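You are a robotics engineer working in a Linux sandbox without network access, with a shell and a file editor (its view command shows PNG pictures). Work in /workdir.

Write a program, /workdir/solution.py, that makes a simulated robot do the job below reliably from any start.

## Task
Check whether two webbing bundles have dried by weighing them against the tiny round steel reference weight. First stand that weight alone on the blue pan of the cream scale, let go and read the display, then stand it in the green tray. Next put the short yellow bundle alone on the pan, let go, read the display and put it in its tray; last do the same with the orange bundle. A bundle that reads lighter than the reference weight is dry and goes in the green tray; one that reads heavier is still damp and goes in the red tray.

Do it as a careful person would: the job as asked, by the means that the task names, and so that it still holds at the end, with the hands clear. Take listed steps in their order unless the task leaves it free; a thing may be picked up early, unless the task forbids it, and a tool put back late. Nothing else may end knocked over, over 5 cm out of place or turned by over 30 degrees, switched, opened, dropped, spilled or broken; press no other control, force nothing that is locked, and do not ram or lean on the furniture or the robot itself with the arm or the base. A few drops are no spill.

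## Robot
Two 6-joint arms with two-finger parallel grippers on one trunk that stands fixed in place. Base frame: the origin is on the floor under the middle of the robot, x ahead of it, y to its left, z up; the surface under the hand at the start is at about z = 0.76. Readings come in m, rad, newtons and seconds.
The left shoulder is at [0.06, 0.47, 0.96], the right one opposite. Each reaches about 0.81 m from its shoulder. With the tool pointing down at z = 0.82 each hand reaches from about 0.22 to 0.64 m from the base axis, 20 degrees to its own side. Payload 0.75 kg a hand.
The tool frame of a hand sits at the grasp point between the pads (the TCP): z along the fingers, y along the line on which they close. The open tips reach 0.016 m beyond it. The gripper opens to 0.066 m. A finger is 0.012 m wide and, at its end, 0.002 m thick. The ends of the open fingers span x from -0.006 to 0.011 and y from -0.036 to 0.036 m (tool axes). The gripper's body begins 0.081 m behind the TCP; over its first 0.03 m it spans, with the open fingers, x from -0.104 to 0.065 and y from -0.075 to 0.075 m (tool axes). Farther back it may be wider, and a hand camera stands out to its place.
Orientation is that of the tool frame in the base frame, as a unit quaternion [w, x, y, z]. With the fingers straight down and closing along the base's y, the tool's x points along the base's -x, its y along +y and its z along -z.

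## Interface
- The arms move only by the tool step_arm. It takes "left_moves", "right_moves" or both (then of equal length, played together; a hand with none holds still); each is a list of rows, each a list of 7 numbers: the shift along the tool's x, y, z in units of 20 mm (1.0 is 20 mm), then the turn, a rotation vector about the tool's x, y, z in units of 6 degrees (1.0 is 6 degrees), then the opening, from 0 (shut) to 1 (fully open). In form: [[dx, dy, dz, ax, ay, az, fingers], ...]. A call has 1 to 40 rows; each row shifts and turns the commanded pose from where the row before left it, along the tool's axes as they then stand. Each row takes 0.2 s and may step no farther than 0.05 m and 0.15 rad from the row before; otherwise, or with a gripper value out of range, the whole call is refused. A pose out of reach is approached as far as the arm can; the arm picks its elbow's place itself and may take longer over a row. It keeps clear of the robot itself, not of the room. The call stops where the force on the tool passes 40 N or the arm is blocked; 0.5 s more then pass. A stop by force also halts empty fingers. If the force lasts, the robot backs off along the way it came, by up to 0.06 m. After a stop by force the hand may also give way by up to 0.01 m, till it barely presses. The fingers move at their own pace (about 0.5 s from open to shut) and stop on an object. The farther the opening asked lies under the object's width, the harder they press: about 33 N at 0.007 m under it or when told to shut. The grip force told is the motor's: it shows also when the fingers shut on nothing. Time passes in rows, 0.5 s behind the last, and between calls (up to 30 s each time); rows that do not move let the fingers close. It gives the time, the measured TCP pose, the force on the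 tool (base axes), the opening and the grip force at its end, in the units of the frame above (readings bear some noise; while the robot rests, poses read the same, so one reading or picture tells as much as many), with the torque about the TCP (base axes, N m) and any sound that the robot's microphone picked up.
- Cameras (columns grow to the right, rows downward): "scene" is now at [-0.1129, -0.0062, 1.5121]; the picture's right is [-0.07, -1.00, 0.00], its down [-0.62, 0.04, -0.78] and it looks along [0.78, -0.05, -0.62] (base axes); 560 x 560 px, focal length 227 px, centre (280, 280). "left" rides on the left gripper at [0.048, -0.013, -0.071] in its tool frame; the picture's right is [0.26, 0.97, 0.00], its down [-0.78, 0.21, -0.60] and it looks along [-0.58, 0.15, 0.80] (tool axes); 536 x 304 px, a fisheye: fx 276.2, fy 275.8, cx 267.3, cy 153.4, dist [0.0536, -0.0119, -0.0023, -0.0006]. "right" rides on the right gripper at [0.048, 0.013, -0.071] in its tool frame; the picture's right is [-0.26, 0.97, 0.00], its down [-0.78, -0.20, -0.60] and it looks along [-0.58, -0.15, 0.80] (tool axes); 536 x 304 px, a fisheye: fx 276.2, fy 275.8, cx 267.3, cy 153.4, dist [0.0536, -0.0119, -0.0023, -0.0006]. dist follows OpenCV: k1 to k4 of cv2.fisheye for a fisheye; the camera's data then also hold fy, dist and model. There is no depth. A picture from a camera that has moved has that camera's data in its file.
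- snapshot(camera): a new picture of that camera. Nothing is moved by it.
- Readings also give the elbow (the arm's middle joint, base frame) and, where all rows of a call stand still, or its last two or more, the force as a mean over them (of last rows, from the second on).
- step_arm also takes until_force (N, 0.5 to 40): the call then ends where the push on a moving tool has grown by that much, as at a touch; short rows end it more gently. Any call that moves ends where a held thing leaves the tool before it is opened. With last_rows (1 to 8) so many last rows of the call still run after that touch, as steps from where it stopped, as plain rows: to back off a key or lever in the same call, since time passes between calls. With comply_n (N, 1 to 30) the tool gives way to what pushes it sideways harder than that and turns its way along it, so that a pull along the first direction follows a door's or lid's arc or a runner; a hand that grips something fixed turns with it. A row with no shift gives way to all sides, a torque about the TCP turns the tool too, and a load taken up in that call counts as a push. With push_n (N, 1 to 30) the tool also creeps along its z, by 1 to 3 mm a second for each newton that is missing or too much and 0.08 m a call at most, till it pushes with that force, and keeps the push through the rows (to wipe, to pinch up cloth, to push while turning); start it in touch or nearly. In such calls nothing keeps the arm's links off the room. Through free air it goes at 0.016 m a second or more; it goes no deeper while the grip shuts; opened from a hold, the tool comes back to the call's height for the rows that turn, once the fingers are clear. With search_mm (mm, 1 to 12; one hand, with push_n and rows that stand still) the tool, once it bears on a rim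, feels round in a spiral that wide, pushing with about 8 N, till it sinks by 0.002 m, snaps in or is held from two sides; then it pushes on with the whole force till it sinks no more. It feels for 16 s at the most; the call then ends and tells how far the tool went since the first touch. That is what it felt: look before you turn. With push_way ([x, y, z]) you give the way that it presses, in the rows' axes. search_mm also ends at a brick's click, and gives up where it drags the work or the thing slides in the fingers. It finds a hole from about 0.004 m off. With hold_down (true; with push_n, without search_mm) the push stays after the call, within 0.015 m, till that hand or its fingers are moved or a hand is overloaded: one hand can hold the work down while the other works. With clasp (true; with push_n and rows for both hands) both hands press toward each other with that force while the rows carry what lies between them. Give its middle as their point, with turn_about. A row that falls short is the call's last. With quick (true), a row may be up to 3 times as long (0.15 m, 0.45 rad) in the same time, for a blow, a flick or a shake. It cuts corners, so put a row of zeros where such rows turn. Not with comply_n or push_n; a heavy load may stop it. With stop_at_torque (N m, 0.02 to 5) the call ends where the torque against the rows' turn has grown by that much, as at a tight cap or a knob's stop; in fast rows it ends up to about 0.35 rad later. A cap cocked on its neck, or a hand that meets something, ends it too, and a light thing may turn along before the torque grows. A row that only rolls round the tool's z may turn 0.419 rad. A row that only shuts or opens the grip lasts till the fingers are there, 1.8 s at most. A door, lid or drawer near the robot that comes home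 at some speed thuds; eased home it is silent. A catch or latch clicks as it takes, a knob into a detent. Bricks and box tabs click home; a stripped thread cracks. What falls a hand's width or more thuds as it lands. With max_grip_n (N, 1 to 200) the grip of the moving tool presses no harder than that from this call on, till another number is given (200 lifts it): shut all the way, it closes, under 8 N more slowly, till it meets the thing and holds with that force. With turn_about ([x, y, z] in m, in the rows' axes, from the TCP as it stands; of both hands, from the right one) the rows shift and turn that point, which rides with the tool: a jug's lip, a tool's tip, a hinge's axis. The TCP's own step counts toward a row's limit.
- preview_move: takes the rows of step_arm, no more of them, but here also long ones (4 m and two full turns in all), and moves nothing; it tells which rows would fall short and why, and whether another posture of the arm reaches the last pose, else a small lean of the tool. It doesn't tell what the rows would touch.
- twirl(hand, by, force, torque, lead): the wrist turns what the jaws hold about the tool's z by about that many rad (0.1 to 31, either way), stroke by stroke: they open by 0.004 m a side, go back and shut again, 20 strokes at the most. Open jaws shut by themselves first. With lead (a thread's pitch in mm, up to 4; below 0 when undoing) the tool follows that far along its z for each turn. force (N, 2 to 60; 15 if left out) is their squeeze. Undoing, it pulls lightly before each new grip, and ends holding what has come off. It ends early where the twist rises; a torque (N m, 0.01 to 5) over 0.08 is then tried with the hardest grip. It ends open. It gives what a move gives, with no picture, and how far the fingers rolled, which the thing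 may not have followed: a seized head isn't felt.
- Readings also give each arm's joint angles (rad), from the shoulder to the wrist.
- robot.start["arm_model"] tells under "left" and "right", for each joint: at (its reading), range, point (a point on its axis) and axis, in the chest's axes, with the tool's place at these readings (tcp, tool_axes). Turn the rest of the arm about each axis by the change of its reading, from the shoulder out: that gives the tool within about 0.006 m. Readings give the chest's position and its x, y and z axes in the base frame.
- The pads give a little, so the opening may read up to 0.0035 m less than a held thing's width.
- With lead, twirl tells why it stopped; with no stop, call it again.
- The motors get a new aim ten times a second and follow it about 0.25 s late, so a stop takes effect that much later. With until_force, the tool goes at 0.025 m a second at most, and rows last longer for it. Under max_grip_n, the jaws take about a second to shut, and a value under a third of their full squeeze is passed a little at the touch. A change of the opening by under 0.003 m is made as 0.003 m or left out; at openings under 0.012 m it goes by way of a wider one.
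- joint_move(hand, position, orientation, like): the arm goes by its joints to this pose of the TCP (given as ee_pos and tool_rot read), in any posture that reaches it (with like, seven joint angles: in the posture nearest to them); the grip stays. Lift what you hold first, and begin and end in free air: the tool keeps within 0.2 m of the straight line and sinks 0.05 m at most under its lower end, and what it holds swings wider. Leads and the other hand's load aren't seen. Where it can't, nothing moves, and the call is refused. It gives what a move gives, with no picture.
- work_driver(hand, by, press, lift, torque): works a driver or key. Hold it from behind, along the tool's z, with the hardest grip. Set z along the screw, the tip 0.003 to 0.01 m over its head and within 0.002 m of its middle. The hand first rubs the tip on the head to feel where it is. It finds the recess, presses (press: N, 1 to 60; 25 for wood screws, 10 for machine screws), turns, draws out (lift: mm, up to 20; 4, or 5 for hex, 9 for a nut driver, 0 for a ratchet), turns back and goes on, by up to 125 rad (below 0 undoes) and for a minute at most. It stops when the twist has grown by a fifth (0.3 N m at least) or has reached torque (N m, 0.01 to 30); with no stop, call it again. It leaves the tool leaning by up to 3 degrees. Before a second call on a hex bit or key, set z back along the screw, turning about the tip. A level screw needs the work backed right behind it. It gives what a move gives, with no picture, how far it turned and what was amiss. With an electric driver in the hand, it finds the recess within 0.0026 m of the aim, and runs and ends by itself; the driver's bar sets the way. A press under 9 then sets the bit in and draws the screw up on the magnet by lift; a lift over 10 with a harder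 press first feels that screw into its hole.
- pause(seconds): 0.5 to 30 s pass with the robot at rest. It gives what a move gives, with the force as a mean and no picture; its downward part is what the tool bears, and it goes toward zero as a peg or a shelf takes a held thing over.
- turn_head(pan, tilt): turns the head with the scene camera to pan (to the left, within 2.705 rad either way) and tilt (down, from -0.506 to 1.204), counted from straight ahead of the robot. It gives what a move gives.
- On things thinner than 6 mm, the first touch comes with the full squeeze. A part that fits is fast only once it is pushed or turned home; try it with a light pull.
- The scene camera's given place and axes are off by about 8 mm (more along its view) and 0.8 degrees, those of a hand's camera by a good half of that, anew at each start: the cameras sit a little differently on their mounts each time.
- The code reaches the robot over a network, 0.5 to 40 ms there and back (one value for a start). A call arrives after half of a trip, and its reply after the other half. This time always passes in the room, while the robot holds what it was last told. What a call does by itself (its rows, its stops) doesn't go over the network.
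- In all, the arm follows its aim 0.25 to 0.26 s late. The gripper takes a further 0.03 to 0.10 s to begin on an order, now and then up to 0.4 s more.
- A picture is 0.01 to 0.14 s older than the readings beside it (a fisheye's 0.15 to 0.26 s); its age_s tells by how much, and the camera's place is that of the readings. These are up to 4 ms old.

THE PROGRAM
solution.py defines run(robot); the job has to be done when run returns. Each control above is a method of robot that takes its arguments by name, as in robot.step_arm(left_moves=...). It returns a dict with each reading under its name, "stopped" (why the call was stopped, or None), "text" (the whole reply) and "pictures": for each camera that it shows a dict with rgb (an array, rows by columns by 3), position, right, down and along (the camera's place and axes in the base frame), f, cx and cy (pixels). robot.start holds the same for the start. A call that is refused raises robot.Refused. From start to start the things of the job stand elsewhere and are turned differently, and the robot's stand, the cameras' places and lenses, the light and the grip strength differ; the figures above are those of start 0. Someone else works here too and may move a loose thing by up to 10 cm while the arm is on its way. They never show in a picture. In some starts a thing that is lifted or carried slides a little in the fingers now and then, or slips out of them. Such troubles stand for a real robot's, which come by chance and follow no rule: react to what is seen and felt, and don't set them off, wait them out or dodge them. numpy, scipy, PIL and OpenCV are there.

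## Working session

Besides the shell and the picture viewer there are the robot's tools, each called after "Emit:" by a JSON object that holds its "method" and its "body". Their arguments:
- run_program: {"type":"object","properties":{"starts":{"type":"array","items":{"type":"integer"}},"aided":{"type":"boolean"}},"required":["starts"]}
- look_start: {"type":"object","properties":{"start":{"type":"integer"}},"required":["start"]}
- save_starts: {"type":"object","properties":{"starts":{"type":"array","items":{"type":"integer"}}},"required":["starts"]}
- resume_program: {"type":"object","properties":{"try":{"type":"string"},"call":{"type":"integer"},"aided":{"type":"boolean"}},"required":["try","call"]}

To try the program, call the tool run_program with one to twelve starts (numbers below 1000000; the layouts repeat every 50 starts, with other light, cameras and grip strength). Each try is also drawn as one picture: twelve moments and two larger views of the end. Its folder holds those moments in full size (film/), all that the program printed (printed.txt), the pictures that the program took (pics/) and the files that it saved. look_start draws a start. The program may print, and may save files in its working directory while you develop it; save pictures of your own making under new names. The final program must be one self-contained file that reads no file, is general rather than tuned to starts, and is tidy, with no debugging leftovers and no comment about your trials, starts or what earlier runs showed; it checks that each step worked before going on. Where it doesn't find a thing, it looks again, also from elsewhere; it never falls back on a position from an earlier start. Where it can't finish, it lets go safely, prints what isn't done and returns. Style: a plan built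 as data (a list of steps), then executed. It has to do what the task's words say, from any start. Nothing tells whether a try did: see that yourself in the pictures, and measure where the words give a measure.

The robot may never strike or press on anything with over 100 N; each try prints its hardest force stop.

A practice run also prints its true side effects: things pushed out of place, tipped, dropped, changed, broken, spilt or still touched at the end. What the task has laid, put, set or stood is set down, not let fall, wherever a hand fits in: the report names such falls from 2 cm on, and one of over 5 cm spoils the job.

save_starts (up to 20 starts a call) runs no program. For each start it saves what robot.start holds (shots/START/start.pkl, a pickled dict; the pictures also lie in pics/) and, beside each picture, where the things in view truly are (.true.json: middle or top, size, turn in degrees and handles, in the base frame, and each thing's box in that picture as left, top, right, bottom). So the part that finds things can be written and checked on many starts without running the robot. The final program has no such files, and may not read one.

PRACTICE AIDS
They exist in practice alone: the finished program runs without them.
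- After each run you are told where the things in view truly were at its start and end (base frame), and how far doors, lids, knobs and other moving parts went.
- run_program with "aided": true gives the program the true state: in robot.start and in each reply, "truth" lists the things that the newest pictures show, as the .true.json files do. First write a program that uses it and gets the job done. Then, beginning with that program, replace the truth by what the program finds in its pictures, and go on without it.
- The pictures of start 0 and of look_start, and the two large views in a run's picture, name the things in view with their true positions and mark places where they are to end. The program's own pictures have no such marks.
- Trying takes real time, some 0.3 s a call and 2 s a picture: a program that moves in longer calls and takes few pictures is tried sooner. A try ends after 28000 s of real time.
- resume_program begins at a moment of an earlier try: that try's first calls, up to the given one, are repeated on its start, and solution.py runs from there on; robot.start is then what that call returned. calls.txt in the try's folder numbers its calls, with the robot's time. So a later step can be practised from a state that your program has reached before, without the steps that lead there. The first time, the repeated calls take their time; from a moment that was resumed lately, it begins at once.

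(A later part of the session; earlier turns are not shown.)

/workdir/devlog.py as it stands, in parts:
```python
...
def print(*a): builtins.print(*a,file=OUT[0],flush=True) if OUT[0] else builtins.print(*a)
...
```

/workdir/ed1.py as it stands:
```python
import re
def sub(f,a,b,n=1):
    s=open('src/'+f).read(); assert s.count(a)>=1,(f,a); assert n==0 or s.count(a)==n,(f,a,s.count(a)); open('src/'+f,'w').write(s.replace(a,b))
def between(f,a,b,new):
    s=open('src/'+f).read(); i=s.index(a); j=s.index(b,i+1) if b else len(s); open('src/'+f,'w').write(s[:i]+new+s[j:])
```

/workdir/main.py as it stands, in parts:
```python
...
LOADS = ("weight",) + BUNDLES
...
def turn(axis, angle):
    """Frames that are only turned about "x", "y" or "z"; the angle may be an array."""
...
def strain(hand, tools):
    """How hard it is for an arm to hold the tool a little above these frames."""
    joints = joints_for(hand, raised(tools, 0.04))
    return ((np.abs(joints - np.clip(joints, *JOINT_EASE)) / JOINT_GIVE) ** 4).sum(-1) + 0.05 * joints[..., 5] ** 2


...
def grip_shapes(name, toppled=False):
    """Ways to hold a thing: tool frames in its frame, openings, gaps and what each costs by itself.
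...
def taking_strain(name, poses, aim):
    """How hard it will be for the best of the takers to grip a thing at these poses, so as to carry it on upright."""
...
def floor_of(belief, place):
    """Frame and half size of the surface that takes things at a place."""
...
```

```bash
cd /workdir && python - <<'EOF'
from ed1 import *
between('f_plan.py','def taking_strain(','def floor_of(','''def taking_strain(name, poses, aim):
    """How hard it will be for the best of the takers to grip a thing at these poses with a well-slanted hand."""
    tools, _, _, cost = grip_shapes(name, aim.on_side)
    slant = tools[:, 2, 2]
    if aim.on_side:
        tools = tools[slant < -0.55]
    else:
        tools = np.concatenate(turn("z", [[0], [np.pi]]) @ tools[(slant > -0.9) & (cost < cost.min() + 0.6)])
    return np.min([strain(hand, poses @ tool) for hand in aim.takers for tool in tools], axis=0)


''')
EOF
./build.sh; python t_plan.py y 14 41 43 | cut -c1-200;  python t_plan.py x 0 14 | cut -c1-200; python -c "
from main import *
for n in LOADS:
    t,_,_,c=grip_shapes(n); print(n,((t[:,2,2]>-.9)&(c<c.min()+.6)).sum())"
```

```text
14   yel sca ben** r C7.0 [ 0.495 -0.411  0.788] hd -12 tilt 10 roll  9 op57 clr  8 off-21 q6 0.1 -> [ 0.433 -0.507  0.788] hd  43 tilt 10 roll  9 c0.2 clr30 [ 2.   0.3  0.8 -1.2] 1.0s
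   yel sca sca r C1.7 [ 0.4   -0.538  0.788] hd  41 tilt 40 roll  4 op66 clr 22 off 24 q6 -2.3 -> [0.545 0.024 0.892] hd  26 tilt 40 roll  4 c0.3 clr37 [ 0.9 -0.2  0.7  0.5] 0.9s
   ora sca sca l C2.7 [0.341 0.434 0.786] hd -86 tilt 20 roll  0 op66 clr  9 off -1 q6 2.2 -> [0.521 0.106 0.89 ] hd -90 tilt 20 roll  0 c0.1 clr60 [ 1.  -0.3  1.2  1.1] 0.1s
41   yel sca ben** r C5.2 [ 0.442 -0.448  0.786] hd -33 tilt 10 roll  0 op64 clr 27 off  1 q6 0.9 -> [ 0.444 -0.55   0.786] hd -60 tilt 10 roll  0 c0.2 clr43 [ 2.  -0.2  0.6  1.1] 1.4s
   yel sca sca r C2.0 [ 0.427 -0.519  0.788] hd -56 tilt 40 roll -4 op66 clr 37 off-34 q6 2.3 -> [0.54  0.027 0.892] hd  49 tilt 40 roll -4 c0.2 clr37 [ 0.9 -0.1  0.7  0.1] 0.9s
   ora sca sca l C2.0 [0.335 0.389 0.786] hd -78 tilt 20 roll  0 op66 clr 16 off -1 q6 2.0 -> [0.521 0.106 0.89 ] hd -90 tilt 20 roll  0 c0.1 clr60 [ 1.  -0.3  1.2  1.1] 0.1s
43   yel sca ben** r C5.4 [ 0.471 -0.428  0.785] hd 121 tilt-10 roll  0 op64 clr 16 off 15 q6 -1.7 -> [ 0.413 -0.51   0.785] hd  45 tilt-10 roll  0 c0.2 clr29 [ 2.  -0.2  0.8 -0.7] 1.4s
   yel sca sca r C1.8 [ 0.387 -0.538  0.788] hd  41 tilt 40 roll  4 op66 clr 22 off-24 q6 -2.4 -> [0.545 0.024 0.892] hd  26 tilt 40 roll  4 c0.3 clr37 [ 0.9 -0.2  0.7  0.5] 0.9s
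   ora sca sca l C2.0 [0.318 0.398 0.786] hd -88 tilt 20 roll  0 op66 clr 30 off  1 q6 2.1 -> [0.521 0.106 0.89 ] hd -90 tilt 20 roll  0 c0.1 clr60 [ 1.  -0.3  1.2  1.1] 0.1s
0   wei sca sca r C0.5 [ 0.365 -0.494  0.785] hd  60 tilt 20 roll  0 op56 clr 39 off -0 q6 -2.0 -> [ 0.506 -0.054  0.889] hd  60 tilt 20 roll  0 c0.0 clr60 [ 1.   0.1  1.  -0.4] 0.1s
   wei gre gre r C0.3 [ 0.506 -0.054  0.889] hd  45 tilt 20 roll  0 op56 clr 60 off -0 q6 -0.0 -> [ 0.45  -0.207  0.789] hd  90 tilt 20 roll  0 c0.1 clr33 [ 1.7  0.5  0.7 -1.5] 0.1s
   yel sca sca r C6.5 [ 0.464 -0.457  0.79 ] hd -15 tilt 19 roll 14 op52 clr  8 off 11 q6 -0.5 -> [ 0.555 -0.058  0.894] hd  -5 tilt 19 roll 14 c1.1 clr52 [ 0.8 -0.1  1.   0.8] 0.5s
   yel red sca* r C5.2 [ 0.551 -0.054  0.89 ] hd  -0 tilt 40 roll  0 op64 clr 38 off 14 q6 1.2 -> [0.506 0.001 0.89 ] hd  90 tilt 40 roll  0 c0.4 clr38 [ 0.9  0.7  1.  -1.2] 1.0s
   yel red red l C1.1 [0.505 0.018 0.892] hd -93 tilt 30 roll  4 op66 clr 54 off -2 q6 1.1 -> [0.533 0.342 0.792] hd  42 tilt 30 roll  4 c0.4 clr32 [ 1.6  0.7  0.9 -1.7] 0.3s
   ora sca sca l C7.2 [0.349 0.331 0.788] hd -92 tilt 20 roll  4 op66 clr  2 off 11 q6 2.0 -> [0.52  0.067 0.892] hd -92 tilt 20 roll  4 c0.3 clr60 [ 0.9 -0.3  1.2  1. ] 0.2s
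   ora gre sca* l C7.8 [0.521 0.061 0.89 ] hd -90 tilt 40 roll  0 op66 clr 38 off  4 q6 1.3 -> [0.506 0.02  0.89 ] hd -90 tilt 40 roll  0 c1.7 clr38 [ 1.  -0.7  1.   1.2] 0.3s
   ora gre gre r C6.4 [0.506 0.011 0.89 ] hd  90 tilt 40 roll  0 op66 clr 38 off -4 q6 -1.1 -> [ 0.45 -0.27  0.79] hd  90 tilt 40 roll  0 c3.8 clr14 [ 1.9  1.   0.8 -2.2] 0.3s
14   wei sca sca r C0.7 [ 0.34  -0.388  0.786] hd  90 tilt 27 roll  0 op56 clr 15 off -0 q6 -2.3 -> [ 0.505 -0.006  0.89 ] hd  45 tilt 27 roll  0 c0.2 clr58 [ 1.  -0.   0.9  0. ] 0.1s
   wei gre gre r C0.5 [ 0.505 -0.006  0.89 ] hd  45 tilt 27 roll  0 op56 clr 58 off -1 q6 0.0 -> [ 0.45  -0.159  0.79 ] hd  90 tilt 27 roll  0 c0.1 clr33 [ 1.7  0.7  0.7 -1.5] 0.1s
   yel sca ben** r C7.0 [ 0.495 -0.411  0.788] hd -12 tilt 10 roll  9 op57 clr  8 off-21 q6 0.1 -> [ 0.433 -0.507  0.788] hd  43 tilt 10 roll  9 c0.2 clr30 [ 2.   0.3  0.8 -1.2] 0.9s
   yel sca sca r C1.7 [ 0.4   -0.538  0.788] hd  41 tilt 40 roll  4 op66 clr 22 off 24 q6 -2.3 -> [0.545 0.024 0.892] hd  26 tilt 40 roll  4 c0.3 clr37 [ 0.9 -0.2  0.7  0.5] 0.8s
   yel red sca* r C6.5 [0.535 0.021 0.892] hd  34 tilt 40 roll -4 op66 clr 37 off 34 q6 0.5 -> [0.505 0.016 0.892] hd  94 tilt 40 roll -4 c0.7 clr40 [ 0.9  0.6  0.9 -1.2] 1.0s
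   yel red red l C0.7 [0.505 0.067 0.89 ] hd  88 tilt-20 roll -4 op66 clr 60 off-16 q6 -2.1 -> [0.535 0.341 0.79 ] hd  13 tilt-20 roll -4 c0.1 clr29 [ 1.1 -0.2  1.4 -0.4] 0.4s
   ora sca sca l C2.7 [0.341 0.434 0.786] hd -86 tilt 20 roll  0 op66 clr  9 off -1 q6 2.2 -> [0.521 0.106 0.89 ] hd -90 tilt 20 roll  0 c0.1 clr60 [ 1.  -0.3  1.2  1.1] 0.2s
   ora gre sca* l C19.7 [0.521 0.11  0.89 ] hd -90 tilt 40 roll  0 op66 clr 38 off -4 q6 1.5 -> [0.522 0.068 0.89 ] hd-105 tilt 40 roll  0 c13.6 clr38 [ 0.9 -0.7  1.3  1.5] 0.4s
   ora gre ben** r C8.9 [0.515 0.041 0.89 ] hd  75 tilt 40 roll  0 op66 clr 38 off 24 q6 -0.8 -> [ 0.444 -0.51   0.786] hd -90 tilt 40 roll  0 c0.5 clr38 [ 1.9 -0.8  1.   2.4] 0.5s
   ora gre gre r C2.8 [ 0.444 -0.536  0.786] hd -90 tilt 10 roll  0 op66 clr 40 off -1 q6 1.7 -> [ 0.451 -0.259  0.79 ] hd  -0 tilt 10 roll  0 c1.1 clr32 [ 1.8 -0.1  0.7  0.6] 0.2s
weight 5
yellow 15
orange 4
```

Emit:
{"method": "run_program", "body": {"starts": [14,27,12,30,33,41,5,28], "aided": true}}

```text
start 14: the program ran to its end; ended at 701 s after 297 calls; force stops 0; side effects: check weight tipped; check weight was dropped, not set down; check weight was let fall 15 cm into its place; picture: runs/012_start14/film.png
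truly, at the start (base frame, m): check weight middle [0.34, -0.386, 0.78], turned -131.0 degrees; counting scale pan top [0.58, 0.092, 0.864], turned -90.0 degrees; green pass tray top [0.45, -0.23, 0.764], turned 90.0 degrees; webbing bundle middle [0.475, -0.405, 0.772], turned 170.0 degrees; webbing bundle middle [0.341, 0.433, 0.775], turned -86.0 degrees; red reject tray top [0.52, 0.38, 0.764], turned 90.0 degrees; counting scale tare button middle [0.383, 0.002, 0.829], slid to -0.0 (shut 0.0, open 0.004); pass tray middle [0.45, -0.23, 0.79], turned 90.0 degrees; counting scale middle [0.525, 0.092, 0.812], turned -90.0 degrees
truly, at the end (base frame, m): check weight middle [0.49, -0.097, 0.772], turned -158.0 degrees; counting scale pan top [0.58, 0.093, 0.864], turned -90.0 degrees; green pass tray top [0.448, -0.244, 0.764], turned 88.0 degrees; webbing bundle middle [0.475, -0.405, 0.772], turned 170.0 degrees; webbing bundle middle [0.341, 0.433, 0.775], turned -86.0 degrees; red reject tray top [0.52, 0.38, 0.764], turned 90.0 degrees; pass tray middle [0.448, -0.244, 0.79], turned 88.0 degrees; reject tray middle [0.52, 0.38, 0.79], turned 90.0 degrees
truly, parts that move: counting scale tare button slides from 0 (shut) to 4 (open) mm: -0 at the start, -0 to -0 on the way, -0 at the end
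weight: set down, scale
weight: reads 100 g
setback: weight has slipped out of the fingers
setback: the right hand met something on its way down
Stopped: weight is not to be seen. Not done: put weight green; put yellow scale; read yellow; sort yellow; put orange scale; read orange; sort orange; finish
calls 297 pictures 112 time 701.2

start 27: the program ran to its end; ended at 379 s after 186 calls; force stops 0; side effects: check weight tipped; check weight was let fall 4 cm into its place; picture: runs/012_start27/film.png
truly, at the start (base frame, m): check weight middle [0.312, -0.402, 0.78], turned 177.0 degrees; counting scale pan top [0.58, 0.042, 0.864], turned -90.0 degrees; green pass tray top [0.45, -0.28, 0.764], turned 90.0 degrees; webbing bundle middle [0.475, -0.455, 0.772], turned 170.0 degrees; webbing bundle middle [0.32, 0.379, 0.775], turned -85.0 degrees; red reject tray top [0.52, 0.33, 0.764], turned 90.0 degrees; counting scale tare button middle [0.383, -0.048, 0.829], slid to -0.0 (shut 0.0, open 0.004); counting scale middle [0.525, 0.042, 0.812], turned -90.0 degrees; reject tray middle [0.52, 0.33, 0.79], turned 90.0 degrees; pass tray middle [0.45, -0.28, 0.79], turned 90.0 degrees
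truly, at the end (base frame, m): check weight middle [0.457, -0.05, 0.876], turned -115.0 degrees; counting scale pan top [0.58, 0.043, 0.864], turned -90.0 degrees; green pass tray top [0.45, -0.28, 0.764], turned 90.0 degrees; webbing bundle middle [0.475, -0.455, 0.772], turned 170.0 degrees; webbing bundle middle [0.32, 0.379, 0.775], turned -85.0 degrees; red reject tray top [0.52, 0.33, 0.764], turned 90.0 degrees; pass tray middle [0.45, -0.28, 0.79], turned 90.0 degrees; reject tray middle [0.52, 0.33, 0.79], turned 90.0 degrees
truly, parts that move: counting scale tare button slides from 0 (shut) to 4 (open) mm: -0 at the start, -0 to -0 on the way, -0 at the end
weight: set down, scale
weight: reads 100 g
setback: weight has slipped out of the fingers
setback: the right hand met something on its way down
setback: weight is no longer where it was
setback: weight is no longer where it was
setback: a finger met something on the way down to weight
setback: a finger met something on the way down to weight
setback: weight is no longer where it was
setback: weight is no longer where it was
setback: weight is no longer where it was
Stopped: weight is no longer where it was. Not done: put weight green; put yellow scale; read yellow; sort yellow; put orange scale; read orange; sort orange; finish
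calls 186 pictures 53 time 379.2

start 12: the program ran to its end; ended at 453 s after 268 calls; force stops 0; side effects: none; picture: runs/012_start12/film.png
truly, at the start (base frame, m): check weight middle [0.329, -0.503, 0.78], turned -143.0 degrees; counting scale pan top [0.58, -0.008, 0.864], turned -90.0 degrees; green pass tray top [0.45, -0.33, 0.764], turned 90.0 degrees; webbing bundle middle [0.463, -0.541, 0.772], turned 121.0 degrees; webbing bundle middle [0.35, 0.27, 0.775], turned 90.0 degrees; red reject tray top [0.52, 0.28, 0.764], turned 90.0 degrees; counting scale tare button middle [0.383, -0.098, 0.829], slid to -0.0 (shut 0.0, open 0.004); pass tray middle [0.45, -0.33, 0.79], turned 90.0 degrees; counting scale middle [0.525, -0.008, 0.812], turned -90.0 degrees; webbing bundle middle [0.679, -0.33, 0.864], turned 92.0 degrees; reject tray middle [0.52, 0.28, 0.79], turned 90.0 degrees; webbing bundle middle [0.679, -0.33, 0.784], turned 90.0 degrees; webbing bundle middle [0.649, -0.635, 0.864], turned 88.0 degrees
truly, at the end (base frame, m): check weight middle [0.473, -0.254, 0.784], turned 41.0 degrees; counting scale pan top [0.58, -0.007, 0.864], turned -90.0 degrees; green pass tray top [0.459, -0.327, 0.764], turned 91.0 degrees; webbing bundle middle [0.453, -0.379, 0.776], turned -14.0 degrees; webbing bundle middle [0.558, 0.278, 0.779], turned 92.0 degrees; red reject tray top [0.522, 0.279, 0.764], turned 90.0 degrees; pass tray middle [0.459, -0.327, 0.79], turned 91.0 degrees; reject tray middle [0.522, 0.279, 0.79], turned 90.0 degrees; counting scale tare button middle [0.383, -0.097, 0.829], slid to -0.0 (shut 0.0, open 0.004)
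truly, parts that move: counting scale tare button slides from 0 (shut) to 4 (open) mm: -0 at the start, -0 to -0 on the way, -0 at the end
weight: set down, scale
weight: reads 100 g
weight: set down, green
yellow: set down, scale
yellow: reads 72 g
yellow: set down, green
orange: set down, scale
orange: reads 160 g
orange: set down, red
Done: weight in the green tray, yellow in the green tray, orange in the red tray
calls 268 pictures 79 time 453.0

start 30: the program ran to its end; ended at 395 s after 249 calls; force stops 0; side effects: none; picture: runs/012_start30/film.png
truly, at the start (base frame, m): check weight middle [0.318, -0.435, 0.78], turned -37.0 degrees; counting scale pan top [0.58, 0.042, 0.864], turned -90.0 degrees; green pass tray top [0.45, -0.28, 0.764], turned 90.0 degrees; webbing bundle middle [0.475, -0.455, 0.772], turned 170.0 degrees; webbing bundle middle [0.358, 0.35, 0.775], turned -89.0 degrees; red reject tray top [0.52, 0.33, 0.764], turned 90.0 degrees; counting scale tare button middle [0.383, -0.048, 0.829], slid to -0.0 (shut 0.0, open 0.004); counting scale middle [0.525, 0.042, 0.812], turned -90.0 degrees; pass tray middle [0.45, -0.28, 0.79], turned 90.0 degrees; webbing bundle middle [0.679, -0.28, 0.864], turned 92.0 degrees; reject tray middle [0.52, 0.33, 0.79], turned 90.0 degrees; webbing bundle middle [0.679, -0.28, 0.784], turned 90.0 degrees
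truly, at the end (base frame, m): check weight middle [0.453, -0.205, 0.784], turned -25.0 degrees; counting scale pan top [0.58, 0.043, 0.864], turned -90.0 degrees; green pass tray top [0.453, -0.278, 0.764], turned 90.0 degrees; webbing bundle middle [0.467, -0.303, 0.776], turned 136.0 degrees; webbing bundle middle [0.539, 0.326, 0.779], turned -89.0 degrees; red reject tray top [0.522, 0.329, 0.764], turned 90.0 degrees; pass tray middle [0.453, -0.278, 0.79], turned 90.0 degrees; reject tray middle [0.522, 0.329, 0.79], turned 90.0 degrees
truly, parts that move: counting scale tare button slides from 0 (shut) to 4 (open) mm: -0 at the start, -0 to -0 on the way, -0 at the end
weight: set down, scale
weight: reads 100 g
weight: set down, green
yellow: set down, scale
yellow: reads 72 g
yellow: set down, green
orange: set down, scale
orange: reads 160 g
orange: set down, red
Done: weight in the green tray, yellow in the green tray, orange in the red tray
calls 249 pictures 68 time 394.6

start 33: the program ran to its end; ended at 567 s after 336 calls; force stops 0; side effects: none; picture: runs/012_start33/film.png
truly, at the start (base frame, m): check weight middle [0.442, -0.537, 0.78], turned 62.0 degrees; counting scale pan top [0.58, -0.008, 0.864], turned -90.0 degrees; green pass tray top [0.45, -0.33, 0.764], turned 90.0 degrees; webbing bundle middle [0.511, -0.548, 0.772], turned -98.0 degrees; webbing bundle middle [0.334, 0.318, 0.775], turned 100.0 degrees; red reject tray top [0.52, 0.28, 0.764], turned 90.0 degrees; counting scale tare button middle [0.383, -0.098, 0.829], slid to -0.0 (shut 0.0, open 0.004); pass tray middle [0.45, -0.33, 0.79], turned 90.0 degrees; counting scale middle [0.525, -0.008, 0.812], turned -90.0 degrees;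 webbing bundle middle [0.679, -0.33, 0.864], turned 92.0 degrees
truly, at the end (base frame, m): check weight middle [0.443, -0.255, 0.784], turned 92.0 degrees; counting scale pan top [0.58, -0.007, 0.864], turned -90.0 degrees; green pass tray top [0.453, -0.329, 0.764], turned 90.0 degrees; webbing bundle middle [0.464, -0.375, 0.776], turned 151.0 degrees; webbing bundle middle [0.549, 0.275, 0.779], turned 90.0 degrees; red reject tray top [0.521, 0.28, 0.764], turned 90.0 degrees; pass tray middle [0.453, -0.329, 0.79], turned 90.0 degrees; reject tray middle [0.521, 0.28, 0.79], turned 90.0 degrees; counting scale tare button middle [0.383, -0.097, 0.829], slid to -0.0 (shut 0.0, open 0.004)
truly, parts that move: counting scale tare button slides from 0 (shut) to 4 (open) mm: -0 at the start, -0 to -0 on the way, -0 at the end
weight: set down, scale
weight: reads 100 g
weight: set down, green
setback: yellow is no longer where it was
setback: yellow is no longer where it was
setback: yellow is no longer where it was
setback: yellow is no longer where it was
setback: yellow is no longer where it was
setback: yellow is no longer where it was
yellow: set down, scale
yellow: reads 72 g
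yellow: set down, green
orange: set down, scale
orange: reads 160 g
orange: set down, red
Done: weight in the green tray, yellow in the green tray, orange in the red tray
calls 336 pictures 97 time 567.5

start 41: the program ran to its end; ended at 462 s after 291 calls; force stops 0; side effects: none; picture: runs/012_start41/film.png
truly, at the start (base frame, m): check weight middle [0.31, -0.386, 0.78], turned -56.0 degrees; counting scale pan top [0.58, 0.092, 0.864], turned -90.0 degrees; green pass tray top [0.45, -0.23, 0.764], turned 90.0 degrees; webbing bundle middle [0.441, -0.447, 0.772], turned -33.0 degrees; webbing bundle middle [0.335, 0.388, 0.775], turned -78.0 degrees; red reject tray top [0.52, 0.38, 0.764], turned 90.0 degrees; counting scale tare button middle [0.383, 0.002, 0.829], slid to -0.0 (shut 0.0, open 0.004); pass tray middle [0.45, -0.23, 0.79], turned 90.0 degrees; counting scale middle [0.525, 0.092, 0.812], turned -90.0 degrees; webbing bundle middle [0.679, -0.23, 0.864], turned 92.0 degrees
truly, at the end (base frame, m): check weight middle [0.45, -0.154, 0.784], turned -72.0 degrees; counting scale pan top [0.58, 0.092, 0.864], turned -90.0 degrees; green pass tray top [0.451, -0.229, 0.764], turned 90.0 degrees; webbing bundle middle [0.409, -0.198, 0.776], turned 117.0 degrees; webbing bundle middle [0.535, 0.379, 0.779], turned -90.0 degrees; red reject tray top [0.521, 0.38, 0.764], turned 90.0 degrees; reject tray middle [0.521, 0.38, 0.79], turned 90.0 degrees; pass tray middle [0.451, -0.229, 0.79], turned 90.0 degrees; webbing bundle middle [0.649, -0.535, 0.864], turned 88.0 degrees
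truly, parts that move: counting scale tare button slides from 0 (shut) to 4 (open) mm: -0 at the start, -0 to -0 on the way, -0 at the end
weight: set down, scale
weight: reads 100 g
weight: set down, green
yellow: set down, scale
yellow: reads 72 g
yellow: set down, green
orange: set down, scale
orange: reads 160 g
orange: set down, red
Done: weight in the green tray, yellow in the green tray, orange in the red tray
calls 291 pictures 81 time 461.6

start 5: the program ran to its end; ended at 416 s after 253 calls; force stops 0; side effects: none; picture: runs/012_start5/film.png
truly, at the start (base frame, m): check weight middle [0.364, -0.472, 0.78], turned 178.0 degrees; counting scale pan top [0.58, 0.043, 0.864], turned -90.0 degrees; green pass tray top [0.45, -0.28, 0.764], turned 90.0 degrees; webbing bundle middle [0.467, -0.484, 0.772], turned 139.0 degrees; webbing bundle middle [0.353, 0.422, 0.775], turned -84.0 degrees; red reject tray top [0.52, 0.33, 0.764], turned 90.0 degrees; counting scale tare button middle [0.383, -0.047, 0.829], slid to -0.0 (shut 0.0, open 0.004); pass tray middle [0.45, -0.28, 0.79], turned 90.0 degrees; counting scale middle [0.525, 0.043, 0.812], turned -90.0 degrees; webbing bundle middle [0.679, -0.28, 0.864], turned 92.0 degrees; reject tray middle [0.52, 0.33, 0.79], turned 90.0 degrees; webbing bundle middle [0.679, -0.28, 0.784], turned 90.0 degrees
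truly, at the end (base frame, m): check weight middle [0.467, -0.206, 0.784], turned -154.0 degrees; counting scale pan top [0.58, 0.043, 0.864], turned -90.0 degrees; green pass tray top [0.451, -0.279, 0.764], turned 90.0 degrees; webbing bundle middle [0.422, -0.266, 0.776], turned -60.0 degrees; webbing bundle middle [0.55, 0.332, 0.779], turned -89.0 degrees; red reject tray top [0.52, 0.33, 0.764], turned 90.0 degrees; pass tray middle [0.451, -0.279, 0.79], turned 90.0 degrees; reject tray middle [0.52, 0.33, 0.79], turned 90.0 degrees
truly, parts that move: counting scale tare button slides from 0 (shut) to 4 (open) mm: -0 at the start, -0 to -0 on the way, -0 at the end
weight: set down, scale
weight: reads 100 g
weight: set down, green
yellow: set down, scale
yellow: reads 72 g
yellow: set down, green
orange: set down, scale
orange: reads 160 g
setback: orange is no longer where it was
orange: set down, red
Done: weight in the green tray, yellow in the green tray, orange in the red tray
calls 253 pictures 71 time 415.9

start 28: the program ran to its end; ended at 661 s after 365 calls; force stops 0; side effects: none; picture: runs/012_start28/film.png
truly, at the start (base frame, m): check weight middle [0.37, -0.531, 0.78], turned -167.0 degrees; counting scale pan top [0.58, -0.008, 0.864], turned -90.0 degrees; green pass tray top [0.45, -0.33, 0.764], turned 90.0 degrees; webbing bundle middle [0.475, -0.505, 0.772], turned 170.0 degrees; webbing bundle middle [0.354, 0.308, 0.775], turned 87.0 degrees; red reject tray top [0.52, 0.28, 0.764], turned 90.0 degrees; counting scale tare button middle [0.383, -0.098, 0.829], slid to -0.0 (shut 0.0, open 0.004); pass tray middle [0.45, -0.33, 0.79], turned 90.0 degrees; counting scale middle [0.525,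 -0.008, 0.812], turned -90.0 degrees; webbing bundle middle [0.679, -0.33, 0.864], turned 92.0 degrees; webbing bundle middle [0.679, -0.33, 0.784], turned 90.0 degrees; reject tray middle [0.52, 0.28, 0.79], turned 90.0 degrees
truly, at the end (base frame, m): check weight middle [0.426, -0.252, 0.784], turned -120.0 degrees; counting scale pan top [0.58, -0.008, 0.864], turned -90.0 degrees; green pass tray top [0.452, -0.329, 0.764], turned 90.0 degrees; webbing bundle middle [0.467, -0.312, 0.776], turned -121.0 degrees; webbing bundle middle [0.536, 0.286, 0.779], turned -87.0 degrees; red reject tray top [0.521, 0.28, 0.764], turned 90.0 degrees; pass tray middle [0.452, -0.329, 0.79], turned 90.0 degrees; reject tray middle [0.521, 0.28, 0.79], turned 90.0 degrees; counting scale tare button middle [0.383, -0.098, 0.829], slid to -0.0 (shut 0.0, open 0.004)
truly, parts that move: counting scale tare button slides from 0 (shut) to 4 (open) mm: -0 at the start, -0 to -0 on the way, -0 at the end
weight: set down, scale
weight: reads 100 g
weight: set down, green
yellow: set down, scale
yellow: reads 72 g
yellow: set down, green
orange: set down, scale
orange: reads 160 g
setback: orange is no longer where it was
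setback: orange is no longer where it was
setback: orange is no longer where it was
setback: orange is no longer where it was
setback: orange is no longer where it was
setback: orange is no longer where it was
orange: set down, red
Done: weight in the green tray, yellow in the green tray, orange in the red tray
calls 365 pictures 116 time 661.1
```

```bash
cd /workdir; grep -n "reads 100" -A 50 runs/012_start14/dev.txt | cut -c1-200 | sed 's/rot \[[^]]*\]//'
```

```text
40:>> weight: reads 100 g
41- grip weight right [ 0.512 -0.011  0.89 ] h45 t27 r0 op56 gap16 off-1 C0.5 ('green', (), False)
42- #66 r trav [ 0.473 -0.043  0.963] h45 t20 r0 err [1.0 -0.0 -6.1]  F[15.3 16.4 2.5] op66.0
43- #67   look19 weight ok change [2.1 -6.1 6.4] [0.1 0.7 -2.1] true-err [3.5 -3.0 0.1] z0.884 [(0.02, 0.57)] 0.1s
44- #69   look20 weight ok change [-0.1 0.1 0.0] [0.1 0.1 0.1] true-err [3.6 -2.9 0.1] z0.884 [(0.02, 0.59)] 0.1s
45- grip weight right [ 0.513 -0.01   0.89 ] h45 t27 r0 op56 gap16 off-1 C0.5 ('green', (), False)
46- #70 r trav [ 0.496 -0.028  0.976] h45 t27 r0 err [-0.8 -0.7 -4.0]  F[8.0 9.3 1.9] op66.0
47- #72   look21 weight ok change [0.8 -0.3 -0.0] [-0.0 -0.1 0.0] true-err [3.6 -2.8 0.1] z0.884 [(0.02, 0.52)] 0.1s
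48- #73 r move [ 0.513 -0.01   0.946] h45 t27 r0 err [-1.0 -0.6 -1.0]  F[-19.2 -19.2 -2.9] op55.9
49- #74   look22 weight ok change [0.5 -0.3 -0.4] [-0.0 0.2 0.0] true-err [3.9 -2.6 0.1] z0.884 [(0.02, 0.5)] 0.1s
50- #75 r move [ 0.514 -0.01   0.931] h45 t27 r0 err [-0.5 0.5 1.7]  F[1.9 2.8 5.8] op55.9
51- #76   look23 weight ok change [0.0 0.0 -0.3] [0.0 0.0 -0.0] true-err [3.9 -2.5 0.1] z0.884 [(0.02, 0.44)] 0.1s
52- #77 r move [ 0.514 -0.01   0.915] h45 t27 r0 err [0.4 0.5 -1.9]  F[-4.7 -3.2 2.3] op55.9
53- #78 r move [ 0.514 -0.01   0.89 ] h45 t27 r0 err [0.1 0.3 -1.2]  F[0.1 1.0 5.7] op55.9
54- #80 r move [ 0.514 -0.01   0.918] h45 t27 r0 err [0.4 0.2 -5.3]  F[1.5 1.2 -9.7] op22.9
55- #81   look24 weight ok change [-0.4 1.3 0.8] [2.5 -0.9 0.0] true-err [3.5 -2.9 0.6] z0.909 [(0.02, 0.44)] 0.1s
56-   !! 82 stopped in row 11 (right hand): the held thing left the tool; the commanded pose is now the measured one ['heard: thud']
57- #82 let go [ 0.497 -0.124  0.935] h69 t24 r-1 thing [ 0.497 -0.123  0.911] tilt 0.5
58- #82 r trav [ 0.481 -0.159  0.882] h75 t25 r-1 err [16.3 35.4 52.3]  F[-8.8 -5.3 -3.1] op0.0
59->> setback: weight has slipped out of the fingers
60- #83 r move [ 0.497 -0.124  0.975] h69 t24 r-1 err [1.3 -0.5 15.6]  F[1.4 1.1 -9.5] op0.0
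61->> setback: the right hand met something on its way down
62- grip weight right [ 0.497 -0.123  0.789] h90 t20 r0 op56 gap16 off-0 C3.8 ('green', (), False)
63- #85 r trav [ 0.492 -0.161  0.87 ] h90 t10 r0 err [1.3 1.6 7.1]  F[-6.5 -4.9 -0.6] op0.0
64- #87   look25 weight FAIL change [0.5 -15.9 -1.1] [-1.2 0.6 -1.2] true-err [6.5 -25.7 12.0] z0.772 [(0.02, 0.08), ('side', 0.15, 0.09)] 0.6s
65- #88 r trav [ 0.467 -0.146  0.87 ] h45 t10 r0 err [2.1 -0.0 0.9]  F[10.3 9.3 -0.4] op66.0
66- #89   look26 weight FAIL change [0.8 1.6 -0.3] [1.0 0.0 -0.8] true-err [6.5 -25.7 12.0] z0.772 [(0.02, 0.07), (0.004, 0.18), ('side', 0.1, 0.21)] 0.7s
67- #90 r trav [ 0.415 -0.172  0.958] h45 t0 r0 err [2.3 -0.2 -1.6]  F[7.0 4.2 -0.9] op66.0
68- #91   look27 weight FAIL change [-4.1 4.1 2.4] [0.4 0.2 0.4] true-err [-490.0 97.0 -752.0] z0.772 [('y', 0.016, 0.32, True), (0.004, 0.18), ('side', 0.13, 0.14)] 0.8s
69- #92 r trav [ 0.27 -0.42  1.08] h-0 t0 r0 err [2.4 1.0 1.0]  F[8.1 4.1 5.3] op66.0
70- #96 l trav [0.256 0.186 0.937] h-60 t10 r0 err [-0.4 1.5 4.2]  F[-2.2 4.1 -0.1] op66.0
71- #97   look29 weight FAIL change [-8.2 9.2 5.8] [0.8 0.6 -0.3] true-err [-490.0 97.0 -752.0] z0.772 [('side', 0.14, 0.16)] 0.7s
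72- #98 l trav [0.27 0.42 1.08] h-0 t0 r0 err [-1.3 0.4 -0.7]  F[0.8 -2.1 -2.5] op66.0
73- #102 l trav [0.24  0.218 0.937] h-45 t10 r0 err [-1.2 1.0 3.7]  F[-4.0 7.4 -1.7] op66.0
74- #103   look31 weight FAIL change [-12.7 -23.9 2.3] [-1.5 -0.5 -3.3] true-err [-490.0 97.0 -752.0] z0.772 [('o', 0.016, 0.18, False), (0.004, 0.24), ('side', 0.16, 0.15)] 1.0s
75- #104 l trav [0.27 0.42 1.08] h-0 t0 r0 err [0.5 -0.0 -1.8]  F[-0.1 0.3 -5.2] op66.0
76- #105 r trav [ 0.354 -0.241  0.939] h30 t10 r0 err [-0.2 -1.0 4.6]  F[-3.1 -2.4 0.3] op66.0
77- #106   look32 weight FAIL change [1.2 -6.8 -0.2] [-0.2 -0.3 1.0] true-err [-490.0 97.0 -752.0] z0.772 [('y', 0.016, 0.58, True), (0.004, 0.22), ('side', 0.16, 0.08)] 0.9s
78- #107 r trav [ 0.369 -0.11   1.039] h45 t10 r0 err [-0.6 -1.5 5.4]  F[-7.6 -9.6 -8.4] op66.0
79- #108   look33 weight FAIL change [-0.7 1.8 -2.2] [0.0 0.1 -0.1] true-err [-490.0 97.0 -752.0] z0.772 [(0.004, 0.1)] 0.2s
80- #109 r trav [ 0.443 -0.056  1.016] h15 t20 r0 err [-1.2 -0.1 9.4]  F[-11.3 -15.9 -8.0] op66.0
81- #110   look34 weight FAIL change [0.1 -1.9 -0.4] [-0.1 0.1 -0.4] true-err [-490.0 97.0 -752.0] z0.772 [(0.004, 0.2), ('side', 0.13, 0.07)] 0.5s
82- #111 r trav [ 0.234 -0.241  0.939] h30 t10 r0 err [2.0 1.3 0.9]  F[7.5 9.8 1.1] op66.0
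83- #112   look35 weight FAIL change [-2.9 13.3 7.6] [0.7 0.1 0.4] true-err [-490.0 97.0 -752.0] z0.772 [(0.004, 0.26), ('side', 0.06, 0.06)] 0.8s
84- #113 r trav [ 0.234 -0.081  0.935] h30 t10 r0 err [0.1 -0.8 6.0]  F[-1.8 -6.8 -1.5] op66.0
85- #114   look36 weight FAIL change [-1.0 1.7 -0.0] [-0.0 -0.0 -0.2] true-err [-490.0 97.0 -752.0] z0.772 [(0.004, 0.26), ('side', 0.14, 0.13)] 0.8s
86- #115 r trav [ 0.369 -0.429  0.939] h45 t10 r0 err [1.9 0.6 2.0]  F[6.0 2.0 0.5] op66.0
87- #116   look37 weight FAIL change [-5.5 -19.9 -3.9] [-0.7 0.1 0.2] true-err [-490.0 97.0 -752.0] z0.772 [('y', 0.016, 0.82, True), (0.004, 0.25), ('side', 0.14, 0.03)] 0.9s
88- #117 r trav [ 0.27 -0.42  1.08] h-0 t0 r0 err [0.2 -1.2 1.0]  F[-0.2 1.6 -5.9] op66.0
89- #118 l trav [0.366 0.186 1.041] h-45 t10 r0 err [-3.6 2.1 4.7]  F[-6.9 9.5 -5.2] op66.0
90- #119   look38 weight FAIL change [36.4 7.4 -17.6] [0.6 -1.1 1.4] true-err [-490.0 97.0 -752.0] z0.772 [(0.004, 0.14)] 0.2s
```

```bash
cd /workdir && grep -n "slipped" -B8 -A 200 runs/012_start27/dev.txt | cut -c1-200 | sed 's/rot \[[^]]*\]//' | head -120
```

```text
56- #81   look25 weight ok change [-0.2 -0.6 -0.0] [-0.1 0.2 -0.0] true-err [-0.5 2.4 0.1] z0.884 [(0.02, 0.42)] 0.1s
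57- #82 r move [ 0.489 -0.063  0.915] h45 t20 r0 err [0.6 0.6 0.3]  F[3.8 4.4 6.4] op56.0
58- #83 r move [ 0.489 -0.063  0.889] h45 t20 r0 err [-0.1 -0.3 0.2]  F[4.5 3.1 5.9] op56.0
59- #85 r move [ 0.488 -0.064  0.918] h45 t20 r-0 err [-0.5 0.3 -3.1]  F[0.5 1.9 -9.4] op23.0
60- #86   look26 weight ok change [-0.2 -1.2 0.3] [-0.6 -0.9 -0.0] true-err [-1.6 1.7 0.2] z0.911 [(0.02, 0.55)] 0.1s
61-   !! 87 stopped in row 5 (right hand): the held thing left the tool; the commanded pose is now the measured one []
62- #87 let go [ 0.484 -0.087  0.935] h52 t18 r-0 thing [ 0.484 -0.087  0.912] tilt 1.7
63- #87 r trav [ 0.424 -0.203  0.882] h89 t20 r1 err [60.3 116.4 52.8]  F[1.3 2.1 0.8] op0.0
64:>> setback: weight has slipped out of the fingers
65- #88 r move [ 0.484 -0.087  0.975] h52 t18 r-0 err [1.4 0.3 15.3]  F[-0.2 -1.4 -9.5] op0.0
66->> setback: the right hand met something on its way down
67- grip weight right [ 0.485 -0.086  0.889] h45 t10 r0 op56 gap16 off1 C0.2 ('green', (), False)
68- #90 r trav [ 0.456 -0.111  0.968] h45 t10 r0 err [0.6 1.2 1.1]  F[13.3 11.5 4.6] op0.0
69- #92   look27 weight ok change [-10.7 29.9 13.2] [-21.6 -87.9 -22.0] true-err [0.1 0.4 0.0] z0.876 [(0.02, 0.08), (0.004, 0.21), ('side', 0.45, 0.98)] 0.6s
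70- #94   look28 weight ok change [0.2 -0.6 0.1] [-2.0 0.0 -0.0] true-err [0.1 0.5 0.0] z0.876 [('side', 0.42, 0.36)] 0.3s
71- grip weight right [ 0.454 -0.048  0.881] h150 t-40 r0 op52 gap14 off5 C1.3 ('green', (), False)
72- #95 r trav [ 0.476 -0.06   0.955] h150 t-40 r0 err [-0.1 1.2 0.8]  F[0.1 1.5 -1.6] op65.9
73- #97   look29 weight ok change [-17.4 4.0 0.6] [2.8 0.4 1.6] true-err [-10.6 14.5 0.1] z0.876 [('side', 0.55, 1.24)] 0.3s
74->> setback: weight is no longer where it was
75- #98 r move [ 0.462 -0.05   1.014] h147 t-40 r-2 err [-4.2 -5.8 -1.1]  F[-0.4 -2.6 -8.8] op52.0
76- grip weight right [ 0.444 -0.034  0.881] h152 t-40 r0 op52 gap14 off5 C1.4 ('green', (), False)
77- #100 r trav [ 0.443 -0.072  0.96 ] h90 t10 r0 err [0.1 1.9 -1.4]  F[17.9 16.1 4.1] op52.0
78- #102   look30 weight ok change [11.3 0.1 1.0] [3.6 -0.1 -0.8] true-err [-11.2 14.9 0.1] z0.876 [('side', 0.47, 1.57)] 0.3s
79- #104   look31 weight ok change [1.4 -2.2 -0.3] [-1.0 0.6 0.1] true-err [-11.5 14.9 0.1] z0.876 [('side', 0.49, 0.92)] 0.3s
80- grip weight right [ 0.443 -0.034  0.881] h153 t-40 r-0 op52 gap14 off5 C1.3 ('green', (), False)
81- #105 r trav [ 0.465 -0.045  0.955] h153 t-40 r-0 err [-0.9 1.1 2.6]  F[-1.5 -3.6 -1.9] op65.9
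82- #107   look32 weight FAIL change [-8.2 8.3 -13.8] [-2.4 -0.4 -4.1] true-err [-12.6 15.1 0.1] z0.876 [('side', 0.12, 0.15)] 0.3s
83->> setback: weight is no longer where it was
84- #108 r move [ 0.45  -0.04   1.006] h160 t-39 r4 err [-4.2 -4.5 -1.8]  F[-0.9 -2.3 -9.3] op52.0
85- grip weight right [ 0.441 -0.034  0.881] h155 t-40 r-0 op52 gap14 off5 C1.2 ('green', (), False)
86- #110 r trav [ 0.441 -0.072  0.96 ] h90 t10 r0 err [0.8 1.0 -0.7]  F[2.4 2.3 -1.5] op52.0
87- #112   look33 weight FAIL change [0.0 0.0 -0.0] [0.0 -0.0 -0.0] true-err [-12.6 15.1 0.1] z0.876 [('side', 0.13, 0.12), ('side', 0.13, 0.12)] 1.1s
88- #113 r trav [ 0.416 -0.059  0.96 ] h45 t10 r0 err [-0.2 1.9 1.2]  F[12.1 13.3 5.1] op65.9
89- #114   look34 weight ok change [4.6 5.9 15.0] [9.4 0.9 -0.3] true-err [-11.0 13.5 0.1] z0.876 [('side', 0.45, 0.37)] 0.3s
90- #116   look35 weight ok change [1.8 -0.9 0.8] [0.9 -0.2 -0.0] true-err [-10.4 12.2 0.2] z0.876 [('side', 0.44, 0.71)] 0.4s
91- grip weight right [ 0.444 -0.037  0.881] h159 t-40 r0 op52 gap14 off5 C1.2 ('green', (), False)
92- #117 r trav [ 0.467 -0.046  0.955] h159 t-40 r0 err [-1.3 0.6 -0.4]  F[11.9 18.9 1.8] op65.9
93- #119   look36 weight ok change [8.0 1.8 2.1] [-3.1 0.5 -2.3] true-err [-10.6 11.8 0.2] z0.876 [('side', 0.55, 1.73)] 0.3s
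94- #120 r move [ 0.443 -0.037  0.925] h159 t-40 r0 err [-1.2 2.5 -0.6]  F[3.6 5.7 6.6] op52.0
95- #121   look37 weight ok change [2.6 1.5 1.3] [-0.2 -0.4 -0.2] true-err [-10.6 11.7 0.2] z0.876 [('side', 0.51, 1.41)] 0.3s
96- #122 r move [ 0.443 -0.037  0.91 ] h158 t-40 r0 err [-1.4 1.3 -0.3]  F[4.3 6.0 6.4] op52.0
97- #123   look38 weight ok change [-0.6 -1.4 1.0] [-1.7 0.3 -0.6] true-err [-10.8 11.7 0.2] z0.876 [('side', 0.46, 0.46)] 0.3s
98- #124 r move [ 0.443 -0.037  0.894] h158 t-40 r0 err [-1.3 0.6 -1.1]  F[-3.9 -3.3 3.7] op52.0
99- #125 r move [ 0.443 -0.037  0.887] h158 t-40 r0 err [-1.2 1.1 0.7]  F[1.5 5.0 6.0] op52.0
100- #130 touch err 109.7 F[-5.1 -8.1 -2.5]
101->> setback: a finger met something on the way down to weight
102- #131 r move [ 0.442 -0.034  0.925] h158 t-40 r-0 err [-0.8 0.7 2.9]  F[-1.2 -2.5 -8.9] op52.0
103- grip weight right [ 0.443 -0.037  0.881] h158 t-40 r0 op52 gap14 off5 C3.6 ('green', (), False)
104- #133 r trav [ 0.443 -0.075  0.96 ] h90 t10 r0 err [0.8 0.4 -0.0]  F[3.5 4.7 -1.0] op52.0
105- #135   look39 weight ok change [-8.1 -7.8 -2.7] [0.9 -1.2 2.1] true-err [-10.7 11.5 0.2] z0.876 [('side', 0.46, 1.37)] 0.3s
106- #137   look40 weight ok change [-0.8 0.6 -0.0] [0.3 -0.2 0.0] true-err [-10.7 11.4 0.2] z0.876 [('side', 0.47, 1.39)] 0.3s
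107- grip weight right [ 0.443 -0.037  0.881] h158 t-40 r0 op52 gap14 off5 C3.6 ('green', (), False)
108- #138 r trav [ 0.466 -0.047  0.955] h158 t-40 r0 err [1.1 0.6 3.4]  F[4.5 6.8 2.0] op65.9
109- #140   look41 weight ok change [6.3 2.8 0.1] [0.1 -0.9 -0.7] true-err [-10.6 11.4 0.2] z0.876 [('side', 0.58, 1.73)] 0.3s
110- #141 r move [ 0.443 -0.037  0.925] h158 t-40 r0 err [1.0 0.9 -0.4]  F[0.1 -0.8 4.0] op52.0
111- #142   look42 weight ok change [-0.0 0.6 0.5] [0.1 -0.1 0.0] true-err [-10.7 11.5 0.2] z0.876 [('side', 0.52, 1.55)] 0.3s
112- #143 r move [ 0.443 -0.037  0.91 ] h158 t-40 r0 err [-0.3 -0.4 -1.9]  F[-0.1 -2.0 4.4] op52.0
113- #144   look43 weight ok change [-0.1 0.9 0.7] [1.7 -0.6 0.8] true-err [-10.6 11.4 0.2] z0.876 [('side', 0.43, 0.54)] 0.3s
114- #145 r move [ 0.443 -0.037  0.894] h158 t-40 r0 err [1.1 0.3 2.1]  F[2.8 5.1 5.7] op52.0
115- #146 r move [ 0.443 -0.037  0.887] h158 t-40 r0 err [-0.0 -0.8 1.5]  F[3.9 7.1 5.7] op52.0
116- #152 touch err 102.2 F[-2.3 -4.6 -2.0]
117->> setback: a finger met something on the way down to weight
118- #153 r move [ 0.444 -0.037  0.92 ] h158 t-41 r-0 err [-0.2 2.5 1.0]  F[-0.7 -1.3 -8.3] op52.0
119- grip weight right [ 0.448 -0.039  0.885] h-22 t40 r-0 op52 gap14 off9 C4.1 ('green', (), False)
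120- #156 r trav [ 0.399 -0.023  0.952] h-15 t20 r0 err [-0.2 1.1 1.7]  F[9.8 15.8 3.9] op52.0
121- #158   look44 weight ok change [1.8 -0.3 3.7] [-1.1 0.5 -1.1] true-err [-10.1 9.0 0.2] z0.876 [('side', 0.39, 1.26)] 0.3s
122- #160   look45 weight ok change [-0.4 -0.1 -0.7] [-0.5 -0.2 0.0] true-err [-9.7 8.7 0.2] z0.876 [('side', 0.35, 1.2)] 0.3s
123- grip weight right [ 0.449 -0.042  0.885] h-22 t40 r-0 op52 gap14 off9 C4.1 ('green', (), False)
124- #161 r trav [ 0.425 -0.032  0.959] h-22 t40 r-0 err [0.3 -0.0 4.5]  F[8.9 16.1 3.9] op65.9
125- #163   look46 weight ok change [-1.6 -1.6 21.8] [-179.6 -0.5 -1.0] true-err [5.6 1.3 0.0] z0.876 [('side', 0.36, 1.09)] 0.3s
126->> setback: weight is no longer where it was
127- #164 r move [ 0.425 -0.032  1.005] h-23 t39 r1 err [0.1 0.5 -1.6]  F[-12.5 -24.3 -7.7] op52.0
128- grip weight right [ 0.456 -0.046  0.886] h-22 t25 r0 op52 gap14 off10 C9.7 ('bench', ('left', 'right'), True)
129- #166 r trav [ 0.415 -0.033  0.952] h-15 t20 r0 err [-0.1 1.0 -1.0]  F[3.1 5.6 -2.3] op52.0
130- #168   look47 weight ok change [0.2 0.3 23.9] [178.0 0.4 0.1] true-err [-8.7 6.3 0.0] z0.876 [('side', 0.46, 1.27)] 0.3s
131- #170   look48 weight ok change [-0.3 -0.9 0.1] [-1.3 -0.0 0.0] true-err [-8.9 5.9 0.0] z0.876 [('side', 0.44, 0.85)] 0.3s
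132- grip weight right [ 0.449 -0.045  0.885] h-25 t40 r0 op52 gap14 off9 C4.2 ('green', (), False)
133- #171 r trav [ 0.427 -0.034  0.959] h-25 t40 r0 err [-0.4 -0.4 8.3]  F[-1.2 -3.0 1.3] op65.9
134- #173   look49 weight ok change [0.3 0.3 23.6] [-178.5 -0.3 -0.4] true-err [5.1 2.1 0.0] z0.876 [('side', 0.31, 1.04)] 0.3s
135->> setback: weight is no longer where it was
136- #174 r move [ 0.425 -0.032  1.007] h-26 t40 r1 err [-0.3 0.5 -2.2]  F[-12.0 -24.3 -7.9] op52.0
137- grip weight right [ 0.456 -0.045  0.886] h-23 t25 r0 op52 gap14 off10 C9.7 ('bench', ('left', 'right'), True)
138- #176 r trav [ 0.415 -0.032  0.952] h-15 t20 r0 err [0.0 0.8 0.6]  F[10.4 17.0 4.1] op52.0
139- #178   look50 weight ok change [0.6 -0.7 23.4] [179.7 0.6 0.2] true-err [-9.3 6.6 0.0] z0.876 [('side', 0.41, 1.31)] 0.3s
140- #180   look51 weight ok change [0.1 0.9 -0.1] [1.2 0.0 -0.0] true-err [-9.1 6.9 0.0] z0.876 [('side', 0.44, 1.16)] 0.3s
141- grip weight right [ 0.449 -0.044  0.885] h-23 t40 r-0 op52 gap14 off9 C4.1 ('green', (), False)
142- #181 r trav [ 0.426 -0.034  0.959] h-23 t40 r-0 err [0.0 -1.0 3.8]  F[-1.1 -4.2 -1.0] op65.9
143- #183   look52 weight ok change [-0.8 -0.9 23.2] [179.4 0.9 0.3] true-err [6.1 1.3 0.0] z0.876 [('side', 0.36, 1.12)] 0.3s
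144->> setback: weight is no longer where it was
145- #184 r move [ 0.426 -0.034  1.004] h-24 t40 r1 err [-1.2 0.9 0.5]  F[-13.4 -24.9 -6.9] op52.0
146->> Stopped: weight is no longer where it was. Not done: put weight green; put yellow scale; read yellow; sort yellow; put orange scale; read orange; sort orange; finish
147- #186 r trav [ 0.27 -0.42  1.08] h-0 t0 r0 err [2.6 0.7 1.4]  F[8.5 3.6 5.3] op52.0
```

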